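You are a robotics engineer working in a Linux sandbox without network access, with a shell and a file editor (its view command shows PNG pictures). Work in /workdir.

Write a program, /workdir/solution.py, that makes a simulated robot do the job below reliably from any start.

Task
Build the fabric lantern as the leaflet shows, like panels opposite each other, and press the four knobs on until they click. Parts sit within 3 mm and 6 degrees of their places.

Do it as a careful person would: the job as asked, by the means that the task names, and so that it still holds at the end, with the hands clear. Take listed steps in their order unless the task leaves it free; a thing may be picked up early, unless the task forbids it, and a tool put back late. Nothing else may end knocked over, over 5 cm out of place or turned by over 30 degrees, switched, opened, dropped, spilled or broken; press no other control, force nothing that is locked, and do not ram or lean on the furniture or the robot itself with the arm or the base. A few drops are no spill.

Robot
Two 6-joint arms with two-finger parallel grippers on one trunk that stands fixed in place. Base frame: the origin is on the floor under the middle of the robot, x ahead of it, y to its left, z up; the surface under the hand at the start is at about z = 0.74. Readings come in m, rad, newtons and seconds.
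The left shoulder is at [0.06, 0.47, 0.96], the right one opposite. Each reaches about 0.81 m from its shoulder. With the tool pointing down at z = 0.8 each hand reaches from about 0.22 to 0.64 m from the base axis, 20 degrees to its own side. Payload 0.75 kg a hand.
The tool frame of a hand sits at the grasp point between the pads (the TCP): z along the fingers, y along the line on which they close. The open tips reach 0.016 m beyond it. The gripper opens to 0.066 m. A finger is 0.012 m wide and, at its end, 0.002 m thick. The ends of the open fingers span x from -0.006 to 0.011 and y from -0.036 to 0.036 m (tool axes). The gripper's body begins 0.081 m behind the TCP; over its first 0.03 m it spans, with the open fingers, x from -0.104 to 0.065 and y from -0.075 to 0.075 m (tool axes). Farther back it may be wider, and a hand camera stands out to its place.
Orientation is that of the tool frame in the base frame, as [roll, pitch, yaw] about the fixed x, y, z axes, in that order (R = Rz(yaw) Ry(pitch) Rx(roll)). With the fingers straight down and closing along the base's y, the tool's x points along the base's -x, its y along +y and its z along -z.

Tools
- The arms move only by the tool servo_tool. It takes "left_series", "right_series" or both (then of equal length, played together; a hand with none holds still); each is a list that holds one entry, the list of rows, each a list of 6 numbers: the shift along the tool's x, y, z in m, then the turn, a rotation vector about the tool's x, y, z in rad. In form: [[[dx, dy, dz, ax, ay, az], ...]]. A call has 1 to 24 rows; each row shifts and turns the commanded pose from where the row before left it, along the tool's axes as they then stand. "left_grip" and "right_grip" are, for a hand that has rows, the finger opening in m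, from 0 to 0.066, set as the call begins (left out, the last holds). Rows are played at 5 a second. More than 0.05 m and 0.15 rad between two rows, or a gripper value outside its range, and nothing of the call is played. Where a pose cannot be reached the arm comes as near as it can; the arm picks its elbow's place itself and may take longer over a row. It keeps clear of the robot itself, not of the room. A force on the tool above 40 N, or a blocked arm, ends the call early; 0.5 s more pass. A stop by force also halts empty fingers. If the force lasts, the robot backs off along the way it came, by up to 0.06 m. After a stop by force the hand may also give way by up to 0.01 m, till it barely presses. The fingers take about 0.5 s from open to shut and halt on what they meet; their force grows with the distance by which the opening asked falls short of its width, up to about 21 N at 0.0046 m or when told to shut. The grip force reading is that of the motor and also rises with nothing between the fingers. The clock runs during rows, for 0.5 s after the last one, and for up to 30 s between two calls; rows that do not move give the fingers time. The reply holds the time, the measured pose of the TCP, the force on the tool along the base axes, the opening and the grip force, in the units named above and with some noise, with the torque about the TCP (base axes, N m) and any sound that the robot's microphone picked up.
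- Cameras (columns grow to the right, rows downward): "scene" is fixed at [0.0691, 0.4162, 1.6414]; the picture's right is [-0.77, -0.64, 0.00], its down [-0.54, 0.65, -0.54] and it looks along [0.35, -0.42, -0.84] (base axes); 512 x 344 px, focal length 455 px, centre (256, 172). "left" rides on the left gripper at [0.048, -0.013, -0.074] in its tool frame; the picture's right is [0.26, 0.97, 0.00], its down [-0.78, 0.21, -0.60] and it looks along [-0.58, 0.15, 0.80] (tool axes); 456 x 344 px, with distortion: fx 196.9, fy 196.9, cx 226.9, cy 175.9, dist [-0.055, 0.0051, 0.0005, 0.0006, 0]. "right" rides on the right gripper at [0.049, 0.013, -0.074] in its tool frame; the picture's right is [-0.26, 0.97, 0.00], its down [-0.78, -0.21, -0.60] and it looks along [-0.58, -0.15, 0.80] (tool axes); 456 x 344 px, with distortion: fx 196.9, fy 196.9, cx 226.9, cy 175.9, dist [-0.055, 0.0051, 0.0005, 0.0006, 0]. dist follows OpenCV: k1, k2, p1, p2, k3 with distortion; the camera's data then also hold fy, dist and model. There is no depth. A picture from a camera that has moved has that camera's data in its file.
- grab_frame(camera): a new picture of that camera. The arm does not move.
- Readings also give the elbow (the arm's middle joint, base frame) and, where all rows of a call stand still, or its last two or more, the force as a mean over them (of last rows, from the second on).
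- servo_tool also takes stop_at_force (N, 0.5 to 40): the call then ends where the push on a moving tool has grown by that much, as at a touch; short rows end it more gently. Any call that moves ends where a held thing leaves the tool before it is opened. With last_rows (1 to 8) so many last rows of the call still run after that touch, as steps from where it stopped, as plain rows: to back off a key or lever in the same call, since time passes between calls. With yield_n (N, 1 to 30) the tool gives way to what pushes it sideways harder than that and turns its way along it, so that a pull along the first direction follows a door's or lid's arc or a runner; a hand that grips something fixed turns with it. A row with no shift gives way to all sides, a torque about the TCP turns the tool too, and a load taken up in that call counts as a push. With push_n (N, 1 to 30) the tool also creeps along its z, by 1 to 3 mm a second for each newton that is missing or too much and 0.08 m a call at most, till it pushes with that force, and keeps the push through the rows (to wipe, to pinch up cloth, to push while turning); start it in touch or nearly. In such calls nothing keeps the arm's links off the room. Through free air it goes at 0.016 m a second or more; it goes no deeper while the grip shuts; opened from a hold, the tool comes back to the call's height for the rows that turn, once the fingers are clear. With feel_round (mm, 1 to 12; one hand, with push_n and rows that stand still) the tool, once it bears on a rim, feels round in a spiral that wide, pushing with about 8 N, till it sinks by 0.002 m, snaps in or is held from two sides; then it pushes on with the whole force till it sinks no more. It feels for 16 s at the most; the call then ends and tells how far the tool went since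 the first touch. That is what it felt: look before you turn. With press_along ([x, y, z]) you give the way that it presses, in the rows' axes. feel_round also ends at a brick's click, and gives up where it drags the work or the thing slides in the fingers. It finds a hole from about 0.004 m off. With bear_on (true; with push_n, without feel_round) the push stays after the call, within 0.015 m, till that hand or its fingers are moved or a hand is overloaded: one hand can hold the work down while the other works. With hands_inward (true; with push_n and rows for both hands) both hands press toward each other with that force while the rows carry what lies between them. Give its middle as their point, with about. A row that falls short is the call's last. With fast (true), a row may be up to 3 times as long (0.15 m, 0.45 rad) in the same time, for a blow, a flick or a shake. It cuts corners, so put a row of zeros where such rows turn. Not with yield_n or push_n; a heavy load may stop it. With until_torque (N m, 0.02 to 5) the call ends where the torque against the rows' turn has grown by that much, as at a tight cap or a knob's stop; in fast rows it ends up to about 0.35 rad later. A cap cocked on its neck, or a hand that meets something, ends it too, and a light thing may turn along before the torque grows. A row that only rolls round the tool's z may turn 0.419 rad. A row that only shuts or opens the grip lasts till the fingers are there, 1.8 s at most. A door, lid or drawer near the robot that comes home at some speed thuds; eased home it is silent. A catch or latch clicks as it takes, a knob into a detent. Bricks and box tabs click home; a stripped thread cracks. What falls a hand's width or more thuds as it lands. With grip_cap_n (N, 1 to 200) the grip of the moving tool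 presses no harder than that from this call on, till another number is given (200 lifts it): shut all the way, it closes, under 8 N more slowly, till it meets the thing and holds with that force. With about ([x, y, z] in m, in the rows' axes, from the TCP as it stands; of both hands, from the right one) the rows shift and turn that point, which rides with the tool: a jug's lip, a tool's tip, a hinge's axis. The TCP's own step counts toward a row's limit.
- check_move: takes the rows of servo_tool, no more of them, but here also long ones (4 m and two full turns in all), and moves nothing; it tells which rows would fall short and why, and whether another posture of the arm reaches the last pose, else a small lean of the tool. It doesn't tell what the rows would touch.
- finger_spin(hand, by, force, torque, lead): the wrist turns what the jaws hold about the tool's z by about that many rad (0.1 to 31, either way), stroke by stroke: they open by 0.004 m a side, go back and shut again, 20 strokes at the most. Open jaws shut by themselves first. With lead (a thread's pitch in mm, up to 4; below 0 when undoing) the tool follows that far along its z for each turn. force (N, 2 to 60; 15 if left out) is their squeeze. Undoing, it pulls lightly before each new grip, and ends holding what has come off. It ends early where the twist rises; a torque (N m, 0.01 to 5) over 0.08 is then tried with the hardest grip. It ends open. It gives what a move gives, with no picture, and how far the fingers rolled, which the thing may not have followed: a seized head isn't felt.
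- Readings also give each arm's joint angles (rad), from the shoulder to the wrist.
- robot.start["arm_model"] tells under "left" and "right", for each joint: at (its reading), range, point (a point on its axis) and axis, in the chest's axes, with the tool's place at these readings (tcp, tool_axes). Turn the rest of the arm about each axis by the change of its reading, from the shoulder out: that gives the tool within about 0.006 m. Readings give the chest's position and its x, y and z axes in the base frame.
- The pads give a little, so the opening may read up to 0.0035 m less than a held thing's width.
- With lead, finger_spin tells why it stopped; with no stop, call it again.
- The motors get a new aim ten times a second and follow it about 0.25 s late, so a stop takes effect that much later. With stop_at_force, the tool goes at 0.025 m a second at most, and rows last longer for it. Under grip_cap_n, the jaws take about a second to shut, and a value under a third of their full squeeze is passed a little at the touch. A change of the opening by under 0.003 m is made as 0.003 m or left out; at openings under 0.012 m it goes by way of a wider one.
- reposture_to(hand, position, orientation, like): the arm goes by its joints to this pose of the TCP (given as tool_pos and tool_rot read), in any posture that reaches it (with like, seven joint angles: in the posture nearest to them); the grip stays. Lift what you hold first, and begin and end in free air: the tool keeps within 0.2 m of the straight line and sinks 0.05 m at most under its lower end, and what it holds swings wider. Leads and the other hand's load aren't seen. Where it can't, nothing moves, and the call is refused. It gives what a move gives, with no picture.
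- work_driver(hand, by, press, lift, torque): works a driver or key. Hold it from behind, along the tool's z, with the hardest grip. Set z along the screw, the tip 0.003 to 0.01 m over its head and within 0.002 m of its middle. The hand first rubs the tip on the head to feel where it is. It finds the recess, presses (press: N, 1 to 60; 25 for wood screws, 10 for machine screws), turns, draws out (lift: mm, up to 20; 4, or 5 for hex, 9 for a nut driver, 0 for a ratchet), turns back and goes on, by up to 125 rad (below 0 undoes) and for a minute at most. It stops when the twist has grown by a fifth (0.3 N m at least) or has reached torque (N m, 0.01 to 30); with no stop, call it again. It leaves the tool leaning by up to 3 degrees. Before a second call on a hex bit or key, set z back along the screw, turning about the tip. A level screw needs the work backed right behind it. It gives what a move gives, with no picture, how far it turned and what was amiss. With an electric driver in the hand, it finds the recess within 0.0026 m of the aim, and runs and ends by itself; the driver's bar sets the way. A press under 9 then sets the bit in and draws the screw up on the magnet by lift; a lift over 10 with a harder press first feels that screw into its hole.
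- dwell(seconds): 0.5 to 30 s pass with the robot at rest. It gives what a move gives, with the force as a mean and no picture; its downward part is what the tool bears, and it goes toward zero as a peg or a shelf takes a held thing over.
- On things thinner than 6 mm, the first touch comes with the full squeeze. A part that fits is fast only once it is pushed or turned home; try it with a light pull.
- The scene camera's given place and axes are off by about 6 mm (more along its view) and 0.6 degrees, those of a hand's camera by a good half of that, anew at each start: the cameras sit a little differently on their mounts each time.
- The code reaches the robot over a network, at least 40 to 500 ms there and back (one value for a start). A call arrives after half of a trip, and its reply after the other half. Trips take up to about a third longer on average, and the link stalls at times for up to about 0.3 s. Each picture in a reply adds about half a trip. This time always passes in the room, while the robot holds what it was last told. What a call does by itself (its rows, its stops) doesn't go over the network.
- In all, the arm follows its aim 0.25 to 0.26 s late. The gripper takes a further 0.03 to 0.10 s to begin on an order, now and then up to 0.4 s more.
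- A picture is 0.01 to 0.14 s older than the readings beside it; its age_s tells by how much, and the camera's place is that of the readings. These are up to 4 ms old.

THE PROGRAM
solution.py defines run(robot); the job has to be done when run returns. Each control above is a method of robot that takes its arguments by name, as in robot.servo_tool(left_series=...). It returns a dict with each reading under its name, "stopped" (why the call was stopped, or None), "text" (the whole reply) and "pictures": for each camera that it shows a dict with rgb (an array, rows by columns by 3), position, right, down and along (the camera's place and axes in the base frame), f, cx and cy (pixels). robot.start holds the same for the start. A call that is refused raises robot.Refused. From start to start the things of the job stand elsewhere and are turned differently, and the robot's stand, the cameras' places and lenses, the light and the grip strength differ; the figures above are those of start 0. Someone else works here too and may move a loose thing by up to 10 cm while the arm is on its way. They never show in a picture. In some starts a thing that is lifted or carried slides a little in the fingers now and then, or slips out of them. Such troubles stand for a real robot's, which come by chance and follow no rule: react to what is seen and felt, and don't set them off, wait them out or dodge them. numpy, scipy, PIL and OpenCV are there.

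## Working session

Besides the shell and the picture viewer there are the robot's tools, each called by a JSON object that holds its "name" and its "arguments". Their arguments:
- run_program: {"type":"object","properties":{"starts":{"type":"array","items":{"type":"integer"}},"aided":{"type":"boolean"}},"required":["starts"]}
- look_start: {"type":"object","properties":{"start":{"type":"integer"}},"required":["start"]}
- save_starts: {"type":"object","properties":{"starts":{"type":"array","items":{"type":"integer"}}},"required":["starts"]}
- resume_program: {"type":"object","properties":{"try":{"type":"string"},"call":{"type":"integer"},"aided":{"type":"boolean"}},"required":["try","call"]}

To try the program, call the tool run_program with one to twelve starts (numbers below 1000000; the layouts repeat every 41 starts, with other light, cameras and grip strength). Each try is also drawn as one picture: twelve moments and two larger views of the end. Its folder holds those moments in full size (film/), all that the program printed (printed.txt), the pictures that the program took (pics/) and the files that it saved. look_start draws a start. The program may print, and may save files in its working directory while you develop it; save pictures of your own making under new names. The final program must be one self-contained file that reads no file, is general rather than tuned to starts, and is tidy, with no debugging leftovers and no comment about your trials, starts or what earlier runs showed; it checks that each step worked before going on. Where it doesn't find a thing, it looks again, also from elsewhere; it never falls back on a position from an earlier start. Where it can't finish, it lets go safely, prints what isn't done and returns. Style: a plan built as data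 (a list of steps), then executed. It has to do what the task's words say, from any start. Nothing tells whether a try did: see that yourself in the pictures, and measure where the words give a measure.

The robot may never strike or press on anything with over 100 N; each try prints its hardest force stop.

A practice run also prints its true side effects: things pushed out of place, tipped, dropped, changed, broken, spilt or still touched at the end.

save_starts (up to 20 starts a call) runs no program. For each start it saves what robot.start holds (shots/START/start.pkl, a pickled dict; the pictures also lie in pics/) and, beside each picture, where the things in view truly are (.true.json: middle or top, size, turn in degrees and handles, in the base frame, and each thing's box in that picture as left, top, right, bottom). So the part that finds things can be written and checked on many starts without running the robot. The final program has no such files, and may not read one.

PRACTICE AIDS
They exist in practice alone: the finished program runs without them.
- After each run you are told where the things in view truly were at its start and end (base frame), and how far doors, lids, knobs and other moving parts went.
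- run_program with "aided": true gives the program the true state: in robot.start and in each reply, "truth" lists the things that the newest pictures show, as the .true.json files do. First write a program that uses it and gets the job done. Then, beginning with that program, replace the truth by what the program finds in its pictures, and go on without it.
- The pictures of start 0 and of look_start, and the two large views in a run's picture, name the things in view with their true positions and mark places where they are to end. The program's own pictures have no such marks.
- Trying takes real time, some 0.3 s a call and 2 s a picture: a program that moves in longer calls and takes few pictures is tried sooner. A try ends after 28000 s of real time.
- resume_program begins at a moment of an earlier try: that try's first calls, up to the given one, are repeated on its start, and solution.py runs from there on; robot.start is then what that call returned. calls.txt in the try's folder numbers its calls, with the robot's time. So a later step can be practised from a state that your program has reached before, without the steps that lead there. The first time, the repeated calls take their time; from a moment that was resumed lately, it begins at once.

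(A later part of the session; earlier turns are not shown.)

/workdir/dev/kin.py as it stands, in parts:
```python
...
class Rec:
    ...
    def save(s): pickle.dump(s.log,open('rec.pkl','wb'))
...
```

{"name": "run_program", "arguments": {"starts": [270,271,272,273,276,278,279,280,281,282,283,334]}}

```text
start 270: the program ran to its end; ended at 1244 s after 599 calls; force stops 0; side effects: none; picture: runs/060_start270/film.png
truly, at the start (base frame, m): lantern base middle [0.48, -0.044, 0.752], turned 167.0 degrees; brass candle cup middle [0.221, -0.122, 0.75], turned -57.0 degrees; battery candle middle [0.325, -0.397, 0.769], turned -162.0 degrees; grooved post middle [0.553, 0.259, 0.835], turned 162.0 degrees; red lantern panel middle [0.426, -0.225, 0.815], turned -1.0 degrees; grooved post middle [0.537, 0.209, 0.835], turned 72.0 degrees; cream lantern panel middle [0.426, -0.267, 0.815], turned -1.0 degrees; grooved post middle [0.521, 0.16, 0.835], turned 72.0 degrees; red lantern panel middle [0.425, -0.315, 0.815], turned -1.0 degrees; grooved post middle [0.505, 0.11, 0.835], turned 162.0 degrees; cream lantern panel middle [0.424, -0.369, 0.815], turned -1.0 degrees; lantern top frame middle [0.323, 0.196, 0.768], turned -46.0 degrees; red knob middle [0.45, -0.156, 0.749], turned 5.0 degrees; red knob middle [0.332, -0.278, 0.749], turned 148.0 degrees; red knob middle [0.311, -0.033, 0.749], turned -61.0 degrees; red knob middle [0.326, -0.173, 0.749], turned -86.0 degrees
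truly, at the end (base frame, m): lantern base middle [0.286, -0.072, 0.752], turned -158.0 degrees; battery candle middle [0.286, -0.073, 0.79], turned 2.0 degrees; grooved post middle [0.314, -0.007, 0.835], turned -158.0 degrees; red lantern panel middle [0.268, -0.025, 0.833], turned 22.0 degrees; grooved post middle [0.221, -0.044, 0.836], turned -69.0 degrees; grooved post middle [0.258, -0.137, 0.835], turned 22.0 degrees; red lantern panel middle [0.305, -0.118, 0.833], turned 22.0 degrees; grooved post middle [0.351, -0.1, 0.836], turned 112.0 degrees; lantern top frame middle [0.286, -0.072, 0.932], turned 22.0 degrees; red knob middle [0.221, -0.044, 0.923], turned -18.0 degrees; red knob middle [0.258, -0.137, 0.923], turned 95.0 degrees; red knob middle [0.352, -0.1, 0.923], turned -16.0 degrees; red knob middle [0.314, -0.007, 0.923], turned -128.0 degrees; panel block middle [0.425, -0.294, 0.752], turned -91.0 degrees
lay the base between the arms: the cup is not as it was seen
clear the space around the base: there is no way to move the knob
The lantern is built.

start 271: the program ran to its end; ended at 1098 s after 568 calls; force stops 0; side effects: none; picture: runs/060_start271/film.png
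truly, at the start (base frame, m): lantern base middle [0.43, -0.02, 0.752], turned -90.0 degrees; brass candle cup middle [0.261, 0.067, 0.75], turned 108.0 degrees; battery candle middle [0.297, -0.271, 0.769], turned -111.0 degrees; grooved post middle [0.488, 0.275, 0.835], turned -156.0 degrees; red lantern panel middle [0.449, -0.182, 0.815], turned 8.0 degrees; grooved post middle [0.509, 0.227, 0.835], turned 114.0 degrees; cream lantern panel middle [0.454, -0.223, 0.815], turned 8.0 degrees; grooved post middle [0.53, 0.18, 0.835], turned 114.0 degrees; red lantern panel middle [0.461, -0.271, 0.815], turned 8.0 degrees; grooved post middle [0.55, 0.132, 0.835], turned -156.0 degrees; cream lantern panel middle [0.468, -0.324, 0.815], turned 8.0 degrees; lantern top frame middle [0.349, 0.277, 0.768], turned 107.0 degrees; red knob middle [0.283, -0.093, 0.749], turned 33.0 degrees; red knob middle [0.231, -0.117, 0.749], turned 90.0 degrees; red knob middle [0.549, 0.025, 0.749], turned 76.0 degrees; red knob middle [0.302, -0.003, 0.749], turned -139.0 degrees
truly, at the end (base frame, m): lantern base middle [0.291, -0.07, 0.752], turned -69.0 degrees; grooved post middle [0.227, -0.042, 0.836], turned -69.0 degrees; red lantern panel middle [0.273, -0.023, 0.833], turned 21.0 degrees; grooved post middle [0.32, -0.005, 0.835], turned -159.0 degrees; cream lantern panel middle [0.338, -0.052, 0.833], turned 111.0 degrees; grooved post middle [0.263, -0.135, 0.835], turned 21.0 degrees; red lantern panel middle [0.309, -0.117, 0.833], turned 21.0 degrees; grooved post middle [0.356, -0.099, 0.836], turned 112.0 degrees; cream lantern panel middle [0.244, -0.088, 0.833], turned 111.0 degrees; lantern top frame middle [0.291, -0.07, 0.932], turned -159.0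 degrees; red knob middle [0.263, -0.135, 0.923], turned 26.0 degrees; red knob middle [0.32, -0.005, 0.923], turned 157.0 degrees; red knob middle [0.227, -0.042, 0.923], turned 48.0 degrees; red knob middle [0.356, -0.098, 0.923], turned -110.0 degrees; panel block middle [0.458, -0.25, 0.752], turned -82.0 degrees
lay the top frame on the pins: the fingers missed the top frame
The lantern is built.

start 272: the program ran to its end; ended at 1204 s after 709 calls; force stops 0; side effects: none; picture: runs/060_start272/film.png
truly, at the start (base frame, m): lantern base middle [0.396, 0.037, 0.752], turned -175.0 degrees; brass candle cup middle [0.387, -0.508, 0.75], turned 109.0 degrees; battery candle middle [0.567, -0.08, 0.769], turned 66.0 degrees; grooved post middle [0.632, 0.191, 0.835], turned 177.0 degrees; red lantern panel middle [0.404, -0.178, 0.815], turned -1.0 degrees; grooved post middle [0.629, 0.139, 0.835], turned 87.0 degrees; cream lantern panel middle [0.403, -0.22, 0.815], turned -1.0 degrees; grooved post middle [0.626, 0.087, 0.835], turned 87.0 degrees; red lantern panel middle [0.402, -0.268, 0.815], turned -1.0 degrees; grooved post middle [0.623, 0.035, 0.835], turned 177.0 degrees; cream lantern panel middle [0.401, -0.322, 0.815], turned -1.0 degrees; lantern top frame middle [0.43, 0.304, 0.768], turned -36.0 degrees; red knob middle [0.544, 0.128, 0.749], turned -92.0 degrees; red knob middle [0.564, -0.134, 0.749], turned -52.0 degrees; red knob middle [0.372, 0.147, 0.749], turned 156.0 degrees; red knob middle [0.424, -0.079, 0.749], turned 136.0 degrees
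truly, at the end (base frame, m): lantern base middle [0.348, -0.034, 0.752], turned -150.0 degrees; grooved post middle [0.416, -0.052, 0.835], turned 120.0 degrees; red lantern panel middle [0.322, 0.009, 0.833], turned 31.0 degrees; grooved post middle [0.279, -0.016, 0.835], turned -60.0 degrees; cream lantern panel middle [0.391, -0.008, 0.833], turned -59.0 degrees; grooved post middle [0.33, -0.103, 0.836], turned 31.0 degrees; red lantern panel middle [0.374, -0.077, 0.833], turned 31.0 degrees; grooved post middle [0.366, 0.035, 0.836], turned -149.0 degrees; cream lantern panel middle [0.305, -0.059, 0.833], turned 120.0 degrees; lantern top frame middle [0.348, -0.034, 0.932], turned -149.0 degrees; red knob middle [0.279, -0.016, 0.923], turned -127.0 degrees; red knob middle [0.33, -0.103, 0.923], turned -10.0 degrees; red knob middle [0.366, 0.035, 0.923], turned 154.0 degrees; panel block middle [0.403, -0.247, 0.752], turned -91.0 degrees
lay the base between the arms: the fingers missed the base
The lantern is built.

start 273: the program ran to its end; ended at 1050 s after 605 calls; force stops 0; side effects: none; picture: runs/060_start273/film.png
truly, at the start (base frame, m): lantern base middle [0.577, -0.068, 0.752], turned -91.0 degrees; brass candle cup middle [0.354, -0.375, 0.75], turned 93.0 degrees; battery candle middle [0.521, -0.21, 0.769], turned -170.0 degrees; grooved post middle [0.562, 0.241, 0.835], turned 171.0 degrees; red lantern panel middle [0.583, -0.28, 0.815], turned -2.0 degrees; grooved post middle [0.553, 0.19, 0.835], turned 81.0 degrees; cream lantern panel middle [0.581, -0.322, 0.815], turned -2.0 degrees; grooved post middle [0.545, 0.138, 0.835], turned 81.0 degrees; red lantern panel middle [0.579, -0.37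, 0.815], turned -2.0 degrees; grooved post middle [0.536, 0.087, 0.835], turned 171.0 degrees; cream lantern panel middle [0.577, -0.424, 0.815], turned -2.0 degrees; lantern top frame middle [0.396, 0.177, 0.768], turned 65.0 degrees; red knob middle [0.384, -0.121, 0.749], turned 76.0 degrees; red knob middle [0.406, 0.013, 0.749], turned 121.0 degrees; red knob middle [0.418, 0.332, 0.749], turned -125.0 degrees; red knob middle [0.43, -0.195, 0.749], turned 83.0 degrees
truly, at the end (base frame, m): lantern base middle [0.344, -0.071, 0.752], turned -64.0 degrees; grooved post middle [0.367, -0.004, 0.835], turned -154.0 degrees; red lantern panel middle [0.322, -0.026, 0.833], turned 26.0 degrees; grooved post middle [0.277, -0.048, 0.836], turned -64.0 degrees; cream lantern panel middle [0.389, -0.049, 0.833], turned 117.0 degrees; grooved post middle [0.321, -0.138, 0.835], turned 26.0 degrees; red lantern panel middle [0.366, -0.116, 0.833], turned 26.0 degrees; grooved post middle [0.411, -0.093, 0.836], turned 117.0 degrees; cream lantern panel middle [0.299, -0.093, 0.833], turned 117.0 degrees; lantern top frame middle [0.344, -0.071, 0.932], turned -154.0 degrees; red knob middle [0.411, -0.093, 0.923], turned 122.0 degrees; red knob middle [0.321, -0.138, 0.923], turned -23.0 degrees; red knob middle [0.367, -0.004, 0.923], turned -158.0 degrees; red knob middle [0.276, -0.048, 0.923], turned -168.0 degrees; panel block middle [0.58, -0.349, 0.752], turned -92.0 degrees
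lay the base between the arms: the knob is not as it was seen
The lantern is built.

start 276: the program ran to its end; ended at 1415 s after 723 calls; force stops 0; side effects: none; picture: runs/060_start276/film.png
truly, at the start (base frame, m): lantern base middle [0.28, -0.004, 0.752], turned -19.0 degrees; brass candle cup middle [0.233, -0.283, 0.75], turned 128.0 degrees; battery candle middle [0.471, -0.107, 0.769], turned -35.0 degrees; grooved post middle [0.548, 0.249, 0.835], turned 171.0 degrees; red lantern panel middle [0.466, -0.298, 0.815], turned -20.0 degrees; grooved post middle [0.54, 0.198, 0.835], turned 81.0 degrees; cream lantern panel middle [0.452, -0.337, 0.815], turned -20.0 degrees; grooved post middle [0.531, 0.146, 0.835], turned 81.0 degrees; red lantern panel middle [0.436, -0.382, 0.815], turned -20.0 degrees; grooved post middle [0.523, 0.095, 0.835], turned 171.0 degrees; cream lantern panel middle [0.418, -0.433, 0.815], turned -20.0 degrees; lantern top frame middle [0.353, 0.198, 0.768], turned -108.0 degrees; red knob middle [0.401, -0.117, 0.749], turned 141.0 degrees; red knob middle [0.293, -0.125, 0.749], turned -72.0 degrees; red knob middle [0.447, 0.34, 0.749], turned 126.0 degrees; red knob middle [0.531, -0.212, 0.749], turned -81.0 degrees
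truly, at the end (base frame, m): lantern base middle [0.288, -0.069, 0.752], turned 23.0 degrees; grooved post middle [0.314, -0.003, 0.835], turned -158.0 degrees; red lantern panel middle [0.268, -0.022, 0.833], turned 23.0 degrees; grooved post middle [0.222, -0.042, 0.836], turned -66.0 degrees; cream lantern panel middle [0.334, -0.05, 0.833], turned 113.0 degrees; grooved post middle [0.261, -0.134, 0.836], turned 22.0 degrees; red lantern panel middle [0.307, -0.115, 0.833], turned 23.0 degrees; grooved post middle [0.353, -0.095, 0.835], turned 113.0 degrees; cream lantern panel middle [0.242, -0.088, 0.833], turned 113.0 degrees; lantern top frame middle [0.287, -0.069, 0.932], turned 23.0 degrees; red knob middle [0.261, -0.134, 0.923], turned 174.0 degrees; red knob middle [0.314, -0.003, 0.923], turned -52.0 degrees; red knob middle [0.222, -0.042, 0.923], turned 72.0 degrees; red knob middle [0.353, -0.095, 0.923], turned -17.0 degrees; panel block middle [0.443, -0.362, 0.752], turned -110.0 degrees
stand post 4 in its socket: the post did not enter
The lantern is built.

start 278: the program ran to its end; ended at 1167 s after 589 calls; force stops 0; side effects: none; picture: runs/060_start278/film.png
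truly, at the start (base frame, m): lantern base middle [0.473, -0.035, 0.752], turned 18.0 degrees; brass candle cup middle [0.31, -0.247, 0.75], turned -94.0 degrees; battery candle middle [0.343, -0.17, 0.769], turned -176.0 degrees; grooved post middle [0.505, 0.341, 0.835], turned 178.0 degrees; red lantern panel middle [0.498, -0.213, 0.815], turned 0.0 degrees; grooved post middle [0.503, 0.289, 0.835], turned 88.0 degrees; cream lantern panel middle [0.499, -0.255, 0.815], turned 0.0 degrees; grooved post middle [0.502, 0.237, 0.835], turned 88.0 degrees; red lantern panel middle [0.499, -0.303, 0.815], turned 0.0 degrees; grooved post middle [0.501, 0.185, 0.835], turned 178.0 degrees; cream lantern panel middle [0.499, -0.357, 0.815], turned 0.0 degrees; lantern top frame middle [0.337, 0.294, 0.768], turned -93.0 degrees; red knob middle [0.4, 0.133, 0.749], turned 20.0 degrees; red knob middle [0.354, 0.046, 0.749], turned 12.0 degrees; red knob middle [0.348, -0.024, 0.749], turned 109.0 degrees; red knob middle [0.247, 0.023, 0.749], turned -23.0 degrees
truly, at the end (base frame, m): lantern base middle [0.293, -0.07, 0.752], turned 21.0 degrees; grooved post middle [0.321, -0.005, 0.835], turned -160.0 degrees; red lantern panel middle [0.275, -0.023, 0.833], turned 21.0 degrees; grooved post middle [0.228, -0.042, 0.835], turned -68.0 degrees; cream lantern panel middle [0.339, -0.052, 0.833], turned 111.0 degrees; grooved post middle [0.264, -0.135, 0.836], turned 22.0 degrees; red lantern panel middle [0.311, -0.117, 0.833], turned 21.0 degrees; grooved post middle [0.357, -0.098, 0.835], turned 112.0 degrees; cream lantern panel middle [0.246, -0.088, 0.833], turned 112.0 degrees; lantern top frame middle [0.293, -0.07, 0.932], turned 21.0 degrees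; red knob middle [0.321, -0.005, 0.923], turned 6.0 degrees; red knob middle [0.357, -0.098, 0.923], turned 32.0 degrees; red knob middle [0.264, -0.135, 0.923], turned 137.0 degrees; red knob middle [0.228, -0.042, 0.923], turned 75.0 degrees; panel block middle [0.499, -0.282, 0.752], turned -90.0 degrees
The lantern is built.

start 279: the program ran to its end; ended at 1119 s after 612 calls; force stops 0; side effects: none; picture: runs/060_start279/film.png
truly, at the start (base frame, m): lantern base middle [0.563, 0.011, 0.752], turned -92.0 degrees; brass candle cup middle [0.387, -0.104, 0.75], turned 3.0 degrees; battery candle middle [0.35, 0.077, 0.769], turned 31.0 degrees; grooved post middle [0.637, 0.399, 0.835], turned -180.0 degrees; red lantern panel middle [0.53, -0.152, 0.815], turned 13.0 degrees; grooved post middle [0.637, 0.347, 0.835], turned 90.0 degrees; cream lantern panel middle [0.54, -0.193, 0.815], turned 13.0 degrees; grooved post middle [0.637, 0.295, 0.835], turned 90.0 degrees; red lantern panel middle [0.551, -0.239, 0.815], turned 13.0 degrees; grooved post middle [0.638, 0.243, 0.835], turned -180.0 degrees; cream lantern panel middle [0.563, -0.292, 0.815], turned 13.0 degrees; lantern top frame middle [0.416, 0.293, 0.768], turned 177.0 degrees; red knob middle [0.431, -0.038, 0.749], turned -116.0 degrees; red knob middle [0.319, -0.05, 0.749], turned -58.0 degrees; red knob middle [0.577, 0.184, 0.749], turned -80.0 degrees; red knob middle [0.421, 0.03, 0.749], turned 168.0 degrees
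truly, at the end (base frame, m): lantern base middle [0.352, -0.071, 0.752], turned -63.0 degrees; grooved post middle [0.374, -0.003, 0.835], turned -153.0 degrees; red lantern panel middle [0.329, -0.026, 0.833], turned 26.0 degrees; grooved post middle [0.329, -0.138, 0.835], turned 27.0 degrees; cream lantern panel middle [0.396, -0.048, 0.833], turned 116.0 degrees; grooved post middle [0.284, -0.048, 0.835], turned -63.0 degrees; red lantern panel middle [0.374, -0.115, 0.833], turned 26.0 degrees; grooved post middle [0.419, -0.093, 0.835], turned 117.0 degrees; cream lantern panel middle [0.306, -0.093, 0.833], turned 117.0 degrees; lantern top frame middle [0.352, -0.07, 0.932], turned 27.0 degrees; red knob middle [0.329, -0.138, 0.923], turned -74.0 degrees; red knob middle [0.419, -0.093, 0.923], turned -17.0 degrees; red knob middle [0.374, -0.003, 0.923], turned -113.0 degrees; red knob middle [0.284, -0.048, 0.923], turned 145.0 degrees
lay the base between the arms: the base slipped out of the fingers
The lantern is built.

start 280: the program ran to its end; ended at 1133 s after 638 calls; force stops 0; side effects: none; picture: runs/060_start280/film.png
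truly, at the start (base frame, m): lantern base middle [0.365, 0.016, 0.752], turned -100.0 degrees; brass candle cup middle [0.253, -0.147, 0.75], turned 124.0 degrees; battery candle middle [0.225, 0.006, 0.769], turned -164.0 degrees; grooved post middle [0.501, 0.257, 0.835], turned -178.0 degrees; red lantern panel middle [0.446, -0.271, 0.815], turned -3.0 degrees; grooved post middle [0.502, 0.205, 0.835], turned 92.0 degrees; cream lantern panel middle [0.444, -0.312, 0.815], turned -3.0 degrees; grooved post middle [0.504, 0.153, 0.835], turned 92.0 degrees; red lantern panel middle [0.442, -0.36, 0.815], turned -3.0 degrees; grooved post middle [0.505, 0.101, 0.835], turned -178.0 degrees; cream lantern panel middle [0.439, -0.415, 0.815], turned -3.0 degrees; lantern top frame middle [0.275, 0.32, 0.768], turned -91.0 degrees; red knob middle [0.237, -0.051, 0.749], turned 114.0 degrees; red knob middle [0.423, -0.111, 0.749], turned -98.0 degrees; red knob middle [0.29, 0.158, 0.749], turned 176.0 degrees; red knob middle [0.478, 0.008, 0.749], turned -51.0 degrees
truly, at the end (base frame, m): lantern base middle [0.297, -0.072, 0.752], turned -66.0 degrees; grooved post middle [0.322, -0.006, 0.835], turned -156.0 degrees; red lantern panel middle [0.276, -0.026, 0.833], turned 24.0 degrees; grooved post middle [0.231, -0.047, 0.836], turned -66.0 degrees; cream lantern panel middle [0.343, -0.051, 0.833], turned 115.0 degrees; grooved post middle [0.272, -0.138, 0.835], turned 24.0 degrees; red lantern panel middle [0.317, -0.117, 0.833], turned 24.0 degrees; grooved post middle [0.363, -0.097, 0.836], turned 114.0 degrees; cream lantern panel middle [0.252, -0.092, 0.833], turned 114.0 degrees; lantern top frame middle [0.297, -0.072, 0.932], turned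 24.0 degrees; red knob middle [0.272, -0.138, 0.923], turned 13.0 degrees; red knob middle [0.364, -0.097, 0.923], turned -34.0 degrees; red knob middle [0.231, -0.047, 0.923], turned -168.0 degrees; red knob middle [0.322, -0.006, 0.923], turned -61.0 degrees; panel block middle [0.443, -0.34, 0.752], turned -93.0 degrees
The lantern is built.

start 281: the program ran to its end; ended at 983 s after 553 calls; force stops 0; side effects: none; picture: runs/060_start281/film.png
truly, at the start (base frame, m): lantern base middle [0.472, -0.106, 0.752], turned 125.0 degrees; brass candle cup middle [0.309, -0.306, 0.75], turned -169.0 degrees; battery candle middle [0.223, -0.191, 0.769], turned 61.0 degrees; grooved post middle [0.485, 0.268, 0.835], turned -179.0 degrees; red lantern panel middle [0.483, -0.27, 0.815], turned 11.0 degrees; grooved post middle [0.486, 0.216, 0.835], turned 91.0 degrees; cream lantern panel middle [0.491, -0.311, 0.815], turned 11.0 degrees; grooved post middle [0.487, 0.164, 0.835], turned 91.0 degrees; red lantern panel middle [0.5, -0.359, 0.815], turned 11.0 degrees; grooved post middle [0.487, 0.112, 0.835], turned -179.0 degrees; cream lantern panel middle [0.51, -0.412, 0.815], turned 11.0 degrees; lantern top frame middle [0.314, 0.137, 0.768], turned 89.0 degrees; red knob middle [0.337, -0.014, 0.749], turned -94.0 degrees; red knob middle [0.495, 0.044, 0.749], turned 22.0 degrees; red knob middle [0.322, -0.152, 0.749], turned 119.0 degrees; red knob middle [0.55, 0.175, 0.749], turned -132.0 degrees
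truly, at the end (base frame, m): lantern base middle [0.284, -0.07, 0.752], turned 111.0 degrees; grooved post middle [0.349, -0.099, 0.836], turned 111.0 degrees; red lantern panel middle [0.266, -0.024, 0.833], turned 21.0 degrees; grooved post middle [0.256, -0.135, 0.835], turned 21.0 degrees; cream lantern panel middle [0.33, -0.051, 0.833], turned 111.0 degrees; grooved post middle [0.219, -0.042, 0.836], turned -69.0 degrees; red lantern panel middle [0.302, -0.117, 0.833], turned 21.0 degrees; grooved post middle [0.313, -0.005, 0.835], turned -159.0 degrees; cream lantern panel middle [0.238, -0.088, 0.833], turned 111.0 degrees; lantern top frame middle [0.284, -0.07, 0.932], turned -158.0 degrees; red knob middle [0.256, -0.135, 0.923], turned -113.0 degrees; red knob middle [0.219, -0.042, 0.923], turned -1.0 degrees; red knob middle [0.349, -0.099, 0.923], turned 158.0 degrees; red knob middle [0.313, -0.005, 0.923], turned -169.0 degrees; panel block middle [0.496, -0.338, 0.752], turned -79.0 degrees
The lantern is built.

start 282: the program ran to its end; ended at 1217 s after 645 calls; force stops 0; side effects: none; picture: runs/060_start282/film.png
truly, at the start (base frame, m): lantern base middle [0.447, -0.033, 0.752], turned 174.0 degrees; brass candle cup middle [0.248, -0.187, 0.75], turned 150.0 degrees; battery candle middle [0.453, 0.101, 0.769], turned 151.0 degrees; grooved post middle [0.549, 0.351, 0.835], turned 156.0 degrees; red lantern panel middle [0.45, -0.25, 0.815], turned 8.0 degrees; grooved post middle [0.528, 0.303, 0.835], turned 66.0 degrees; cream lantern panel middle [0.456, -0.291, 0.815], turned 8.0 degrees; grooved post middle [0.507, 0.256, 0.835], turned 66.0 degrees; red lantern panel middle [0.462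, -0.339, 0.815], turned 8.0 degrees; grooved post middle [0.486, 0.208, 0.835], turned 156.0 degrees; cream lantern panel middle [0.47, -0.393, 0.815], turned 8.0 degrees; lantern top frame middle [0.309, 0.285, 0.768], turned -179.0 degrees; red knob middle [0.301, 0.093, 0.749], turned -34.0 degrees; red knob middle [0.386, -0.157, 0.749], turned -152.0 degrees; red knob middle [0.342, 0.154, 0.749], turned -75.0 degrees; red knob middle [0.274, 0.039, 0.749], turned -158.0 degrees
truly, at the end (base frame, m): lantern base middle [0.289, -0.068, 0.752], turned -158.0 degrees; grooved post middle [0.354, -0.096, 0.836], turned 112.0 degrees; red lantern panel middle [0.271, -0.021, 0.833], turned 22.0 degrees; grooved post middle [0.225, -0.04, 0.836], turned -68.0 degrees; cream lantern panel middle [0.336, -0.049, 0.833], turned 112.0 degrees; grooved post middle [0.317, -0.003, 0.835], turned -158.0 degrees; red lantern panel middle [0.307, -0.114, 0.833], turned 22.0 degrees; grooved post middle [0.261, -0.133, 0.835], turned 22.0 degrees; cream lantern panel middle [0.243, -0.086, 0.833], turned 111.0 degrees; lantern top frame middle [0.289, -0.068, 0.932], turned 22.0 degrees; red knob middle [0.225, -0.04, 0.923], turned -72.0 degrees; red knob middle [0.261, -0.133, 0.923], turned -80.0 degrees; red knob middle [0.317, -0.003, 0.923], turned -75.0 degrees; red knob middle [0.354, -0.096, 0.923], turned -25.0 degrees; panel block middle [0.46, -0.318, 0.752], turned -82.0 degrees; post block middle [0.516, 0.28, 0.752], turned -114.0 degrees
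set the cup into the base: the cup is not as it was seen
The lantern is built.

start 283: the program ran to its end; ended at 1192 s after 617 calls; force stops 0; side effects: none; picture: runs/060_start283/film.png
truly, at the start (base frame, m): lantern base middle [0.487, -0.084, 0.752], turned 71.0 degrees; brass candle cup middle [0.318, -0.176, 0.75], turned 20.0 degrees; battery candle middle [0.242, -0.154, 0.769], turned -52.0 degrees; grooved post middle [0.513, 0.281, 0.835], turned 151.0 degrees; red lantern panel middle [0.44, -0.29, 0.815], turned 29.0 degrees; grooved post middle [0.487, 0.235, 0.835], turned 61.0 degrees; cream lantern panel middle [0.461, -0.326, 0.815], turned 29.0 degrees; grooved post middle [0.462, 0.19, 0.835], turned 61.0 degrees; red lantern panel middle [0.484, -0.368, 0.815], turned 29.0 degrees; grooved post middle [0.437, 0.145, 0.835], turned 151.0 degrees; cream lantern panel middle [0.51, -0.416, 0.815], turned 29.0 degrees; lantern top frame middle [0.303, 0.317, 0.768], turned -100.0 degrees; red knob middle [0.326, -0.022, 0.749], turned -103.0 degrees; red knob middle [0.287, 0.205, 0.749], turned -117.0 degrees; red knob middle [0.307, -0.08, 0.749], turned 48.0 degrees; red knob middle [0.54, 0.054, 0.749], turned 115.0 degrees
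truly, at the end (base frame, m): lantern base middle [0.282, -0.067, 0.752], turned 111.0 degrees; battery candle middle [0.282, -0.068, 0.79], turned 29.0 degrees; grooved post middle [0.347, -0.095, 0.836], turned 112.0 degrees; red lantern panel middle [0.264, -0.02, 0.833], turned 22.0 degrees; grooved post middle [0.218, -0.039, 0.836], turned -67.0 degrees; cream lantern panel middle [0.237, -0.086, 0.833], turned 111.0 degrees; grooved post middle [0.311, -0.002, 0.835], turned -160.0 degrees; red lantern panel middle [0.301, -0.114, 0.833], turned 22.0 degrees; grooved post middle [0.254, -0.132, 0.835], turned 21.0 degrees; cream lantern panel middle [0.329, -0.049, 0.833], turned 111.0 degrees; lantern top frame middle [0.283, -0.067, 0.932], turned 21.0 degrees; red knob middle [0.254, -0.132, 0.923], turned -74.0 degrees; red knob middle [0.311, -0.002, 0.923], turned -100.0 degrees; red knob middle [0.347, -0.095, 0.923], turned 98.0 degrees; red knob middle [0.218, -0.039, 0.923], turned 93.0 degrees; panel block middle [0.474, -0.35, 0.752], turned -61.0 degrees
The lantern is built.

start 334: the program ran to its end; ended at 1290 s after 591 calls; force stops 0; side effects: none; picture: runs/060_start334/film.png
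truly, at the start (base frame, m): lantern base middle [0.474, -0.084, 0.752], turned -94.0 degrees; brass candle cup middle [0.346, -0.135, 0.75], turned -128.0 degrees; battery candle middle [0.42, 0.041, 0.769], turned -103.0 degrees; grooved post middle [0.571, 0.307, 0.835], turned -169.0 degrees; red lantern panel middle [0.528, -0.25, 0.815], turned -34.0 degrees; grooved post middle [0.581, 0.256, 0.835], turned 101.0 degrees; cream lantern panel middle [0.505, -0.284, 0.815], turned -34.0 degrees; grooved post middle [0.59, 0.205, 0.835], turned 101.0 degrees; red lantern panel middle [0.478, -0.324, 0.815], turned -34.0 degrees; grooved post middle [0.6, 0.154, 0.835], turned -169.0 degrees; cream lantern panel middle [0.447, -0.369, 0.815], turned -34.0 degrees; lantern top frame middle [0.394, 0.205, 0.768], turned -145.0 degrees; red knob middle [0.281, -0.051, 0.749], turned -16.0 degrees; red knob middle [0.472, 0.055, 0.749], turned -171.0 degrees; red knob middle [0.554, 0.017, 0.749], turned 1.0 degrees; red knob middle [0.607, -0.058, 0.749], turned -129.0 degrees
truly, at the end (base frame, m): lantern base middle [0.3, -0.065, 0.752], turned -67.0 degrees; battery candle middle [0.299, -0.066, 0.79], turned 51.0 degrees; grooved post middle [0.326, 0.001, 0.836], turned -157.0 degrees; red lantern panel middle [0.28, -0.018, 0.833], turned 24.0 degrees; grooved post middle [0.234, -0.039, 0.836], turned -67.0 degrees; cream lantern panel middle [0.345, -0.045, 0.833], turned 114.0 degrees; grooved post middle [0.274, -0.131, 0.836], turned 23.0 degrees; red lantern panel middle [0.32, -0.11, 0.833], turned 24.0 degrees; grooved post middle [0.366, -0.091, 0.835], turned 113.0 degrees; cream lantern panel middle [0.254, -0.085, 0.833], turned 114.0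 degrees; lantern top frame middle [0.3, -0.065, 0.932], turned -157.0 degrees; red knob middle [0.366, -0.091, 0.923], turned 40.0 degrees; red knob middle [0.274, -0.13, 0.923], turned 151.0 degrees; red knob middle [0.326, 0.001, 0.923], turned -4.0 degrees; red knob middle [0.234, -0.039, 0.923], turned -135.0 degrees; panel block middle [0.49, -0.307, 0.752], turned -124.0 degrees
The lantern is built.
```

```bash
cd /workdir; cat dev/ends.py; python dev/ends.py 060; ls /tmp/ends_*; python -c "
from PIL import Image
print(Image.open('runs/060_start270/film.png').size)"
```

```text
import sys,glob,os
from PIL import Image, ImageDraw
run=sys.argv[1]
ds=sorted(glob.glob(f'runs/{run}_*'))
for half in range(0,len(ds),4):
    part=ds[half:half+4]
    M=Image.new('RGB',(456*4,344*len(part)))
    for r,d in enumerate(part):
        ps=sorted(glob.glob(d+'/pics/*.png'),key=lambda p:int(os.path.basename(p).split('_')[0]))[-4:]
        for c,p in enumerate(ps):
            im=Image.open(p).convert('RGB').resize((456,344)); ImageDraw.Draw(im).text((4,4),d.split('_')[-1]+' '+os.path.basename(p),fill=(255,255,0))
            M.paste(im,(456*c,344*r))
    M.save(f'/tmp/ends_{half//4}.png')
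/tmp/ends_0.png
/tmp/ends_1.png
/tmp/ends_2.png
(1280, 1000)
```

```bash
cd /workdir; python - <<'EOF'
import glob
from PIL import Image, ImageDraw
ds=sorted(glob.glob('runs/060_*'))
ims=[Image.open(sorted(glob.glob(d+'/film/*.png'))[-1]).convert('RGB') for d in ds]
print(ims[0].size)
w,h=ims[0].size
s=450/w
M=Image.new('RGB',(450*4,int(h*s)*3))
for i,(d,im) in enumerate(zip(ds,ims)):
    im=im.resize((450,int(h*s)),Image.LANCZOS);ImageDraw.Draw(im).text((4,4),d[9:],fill=(255,255,0));M.paste(im,(450*(i%4),int(h*s)*(i//4)))
M.save('v/a.png')
EOF
```

```text
(640, 400)
```

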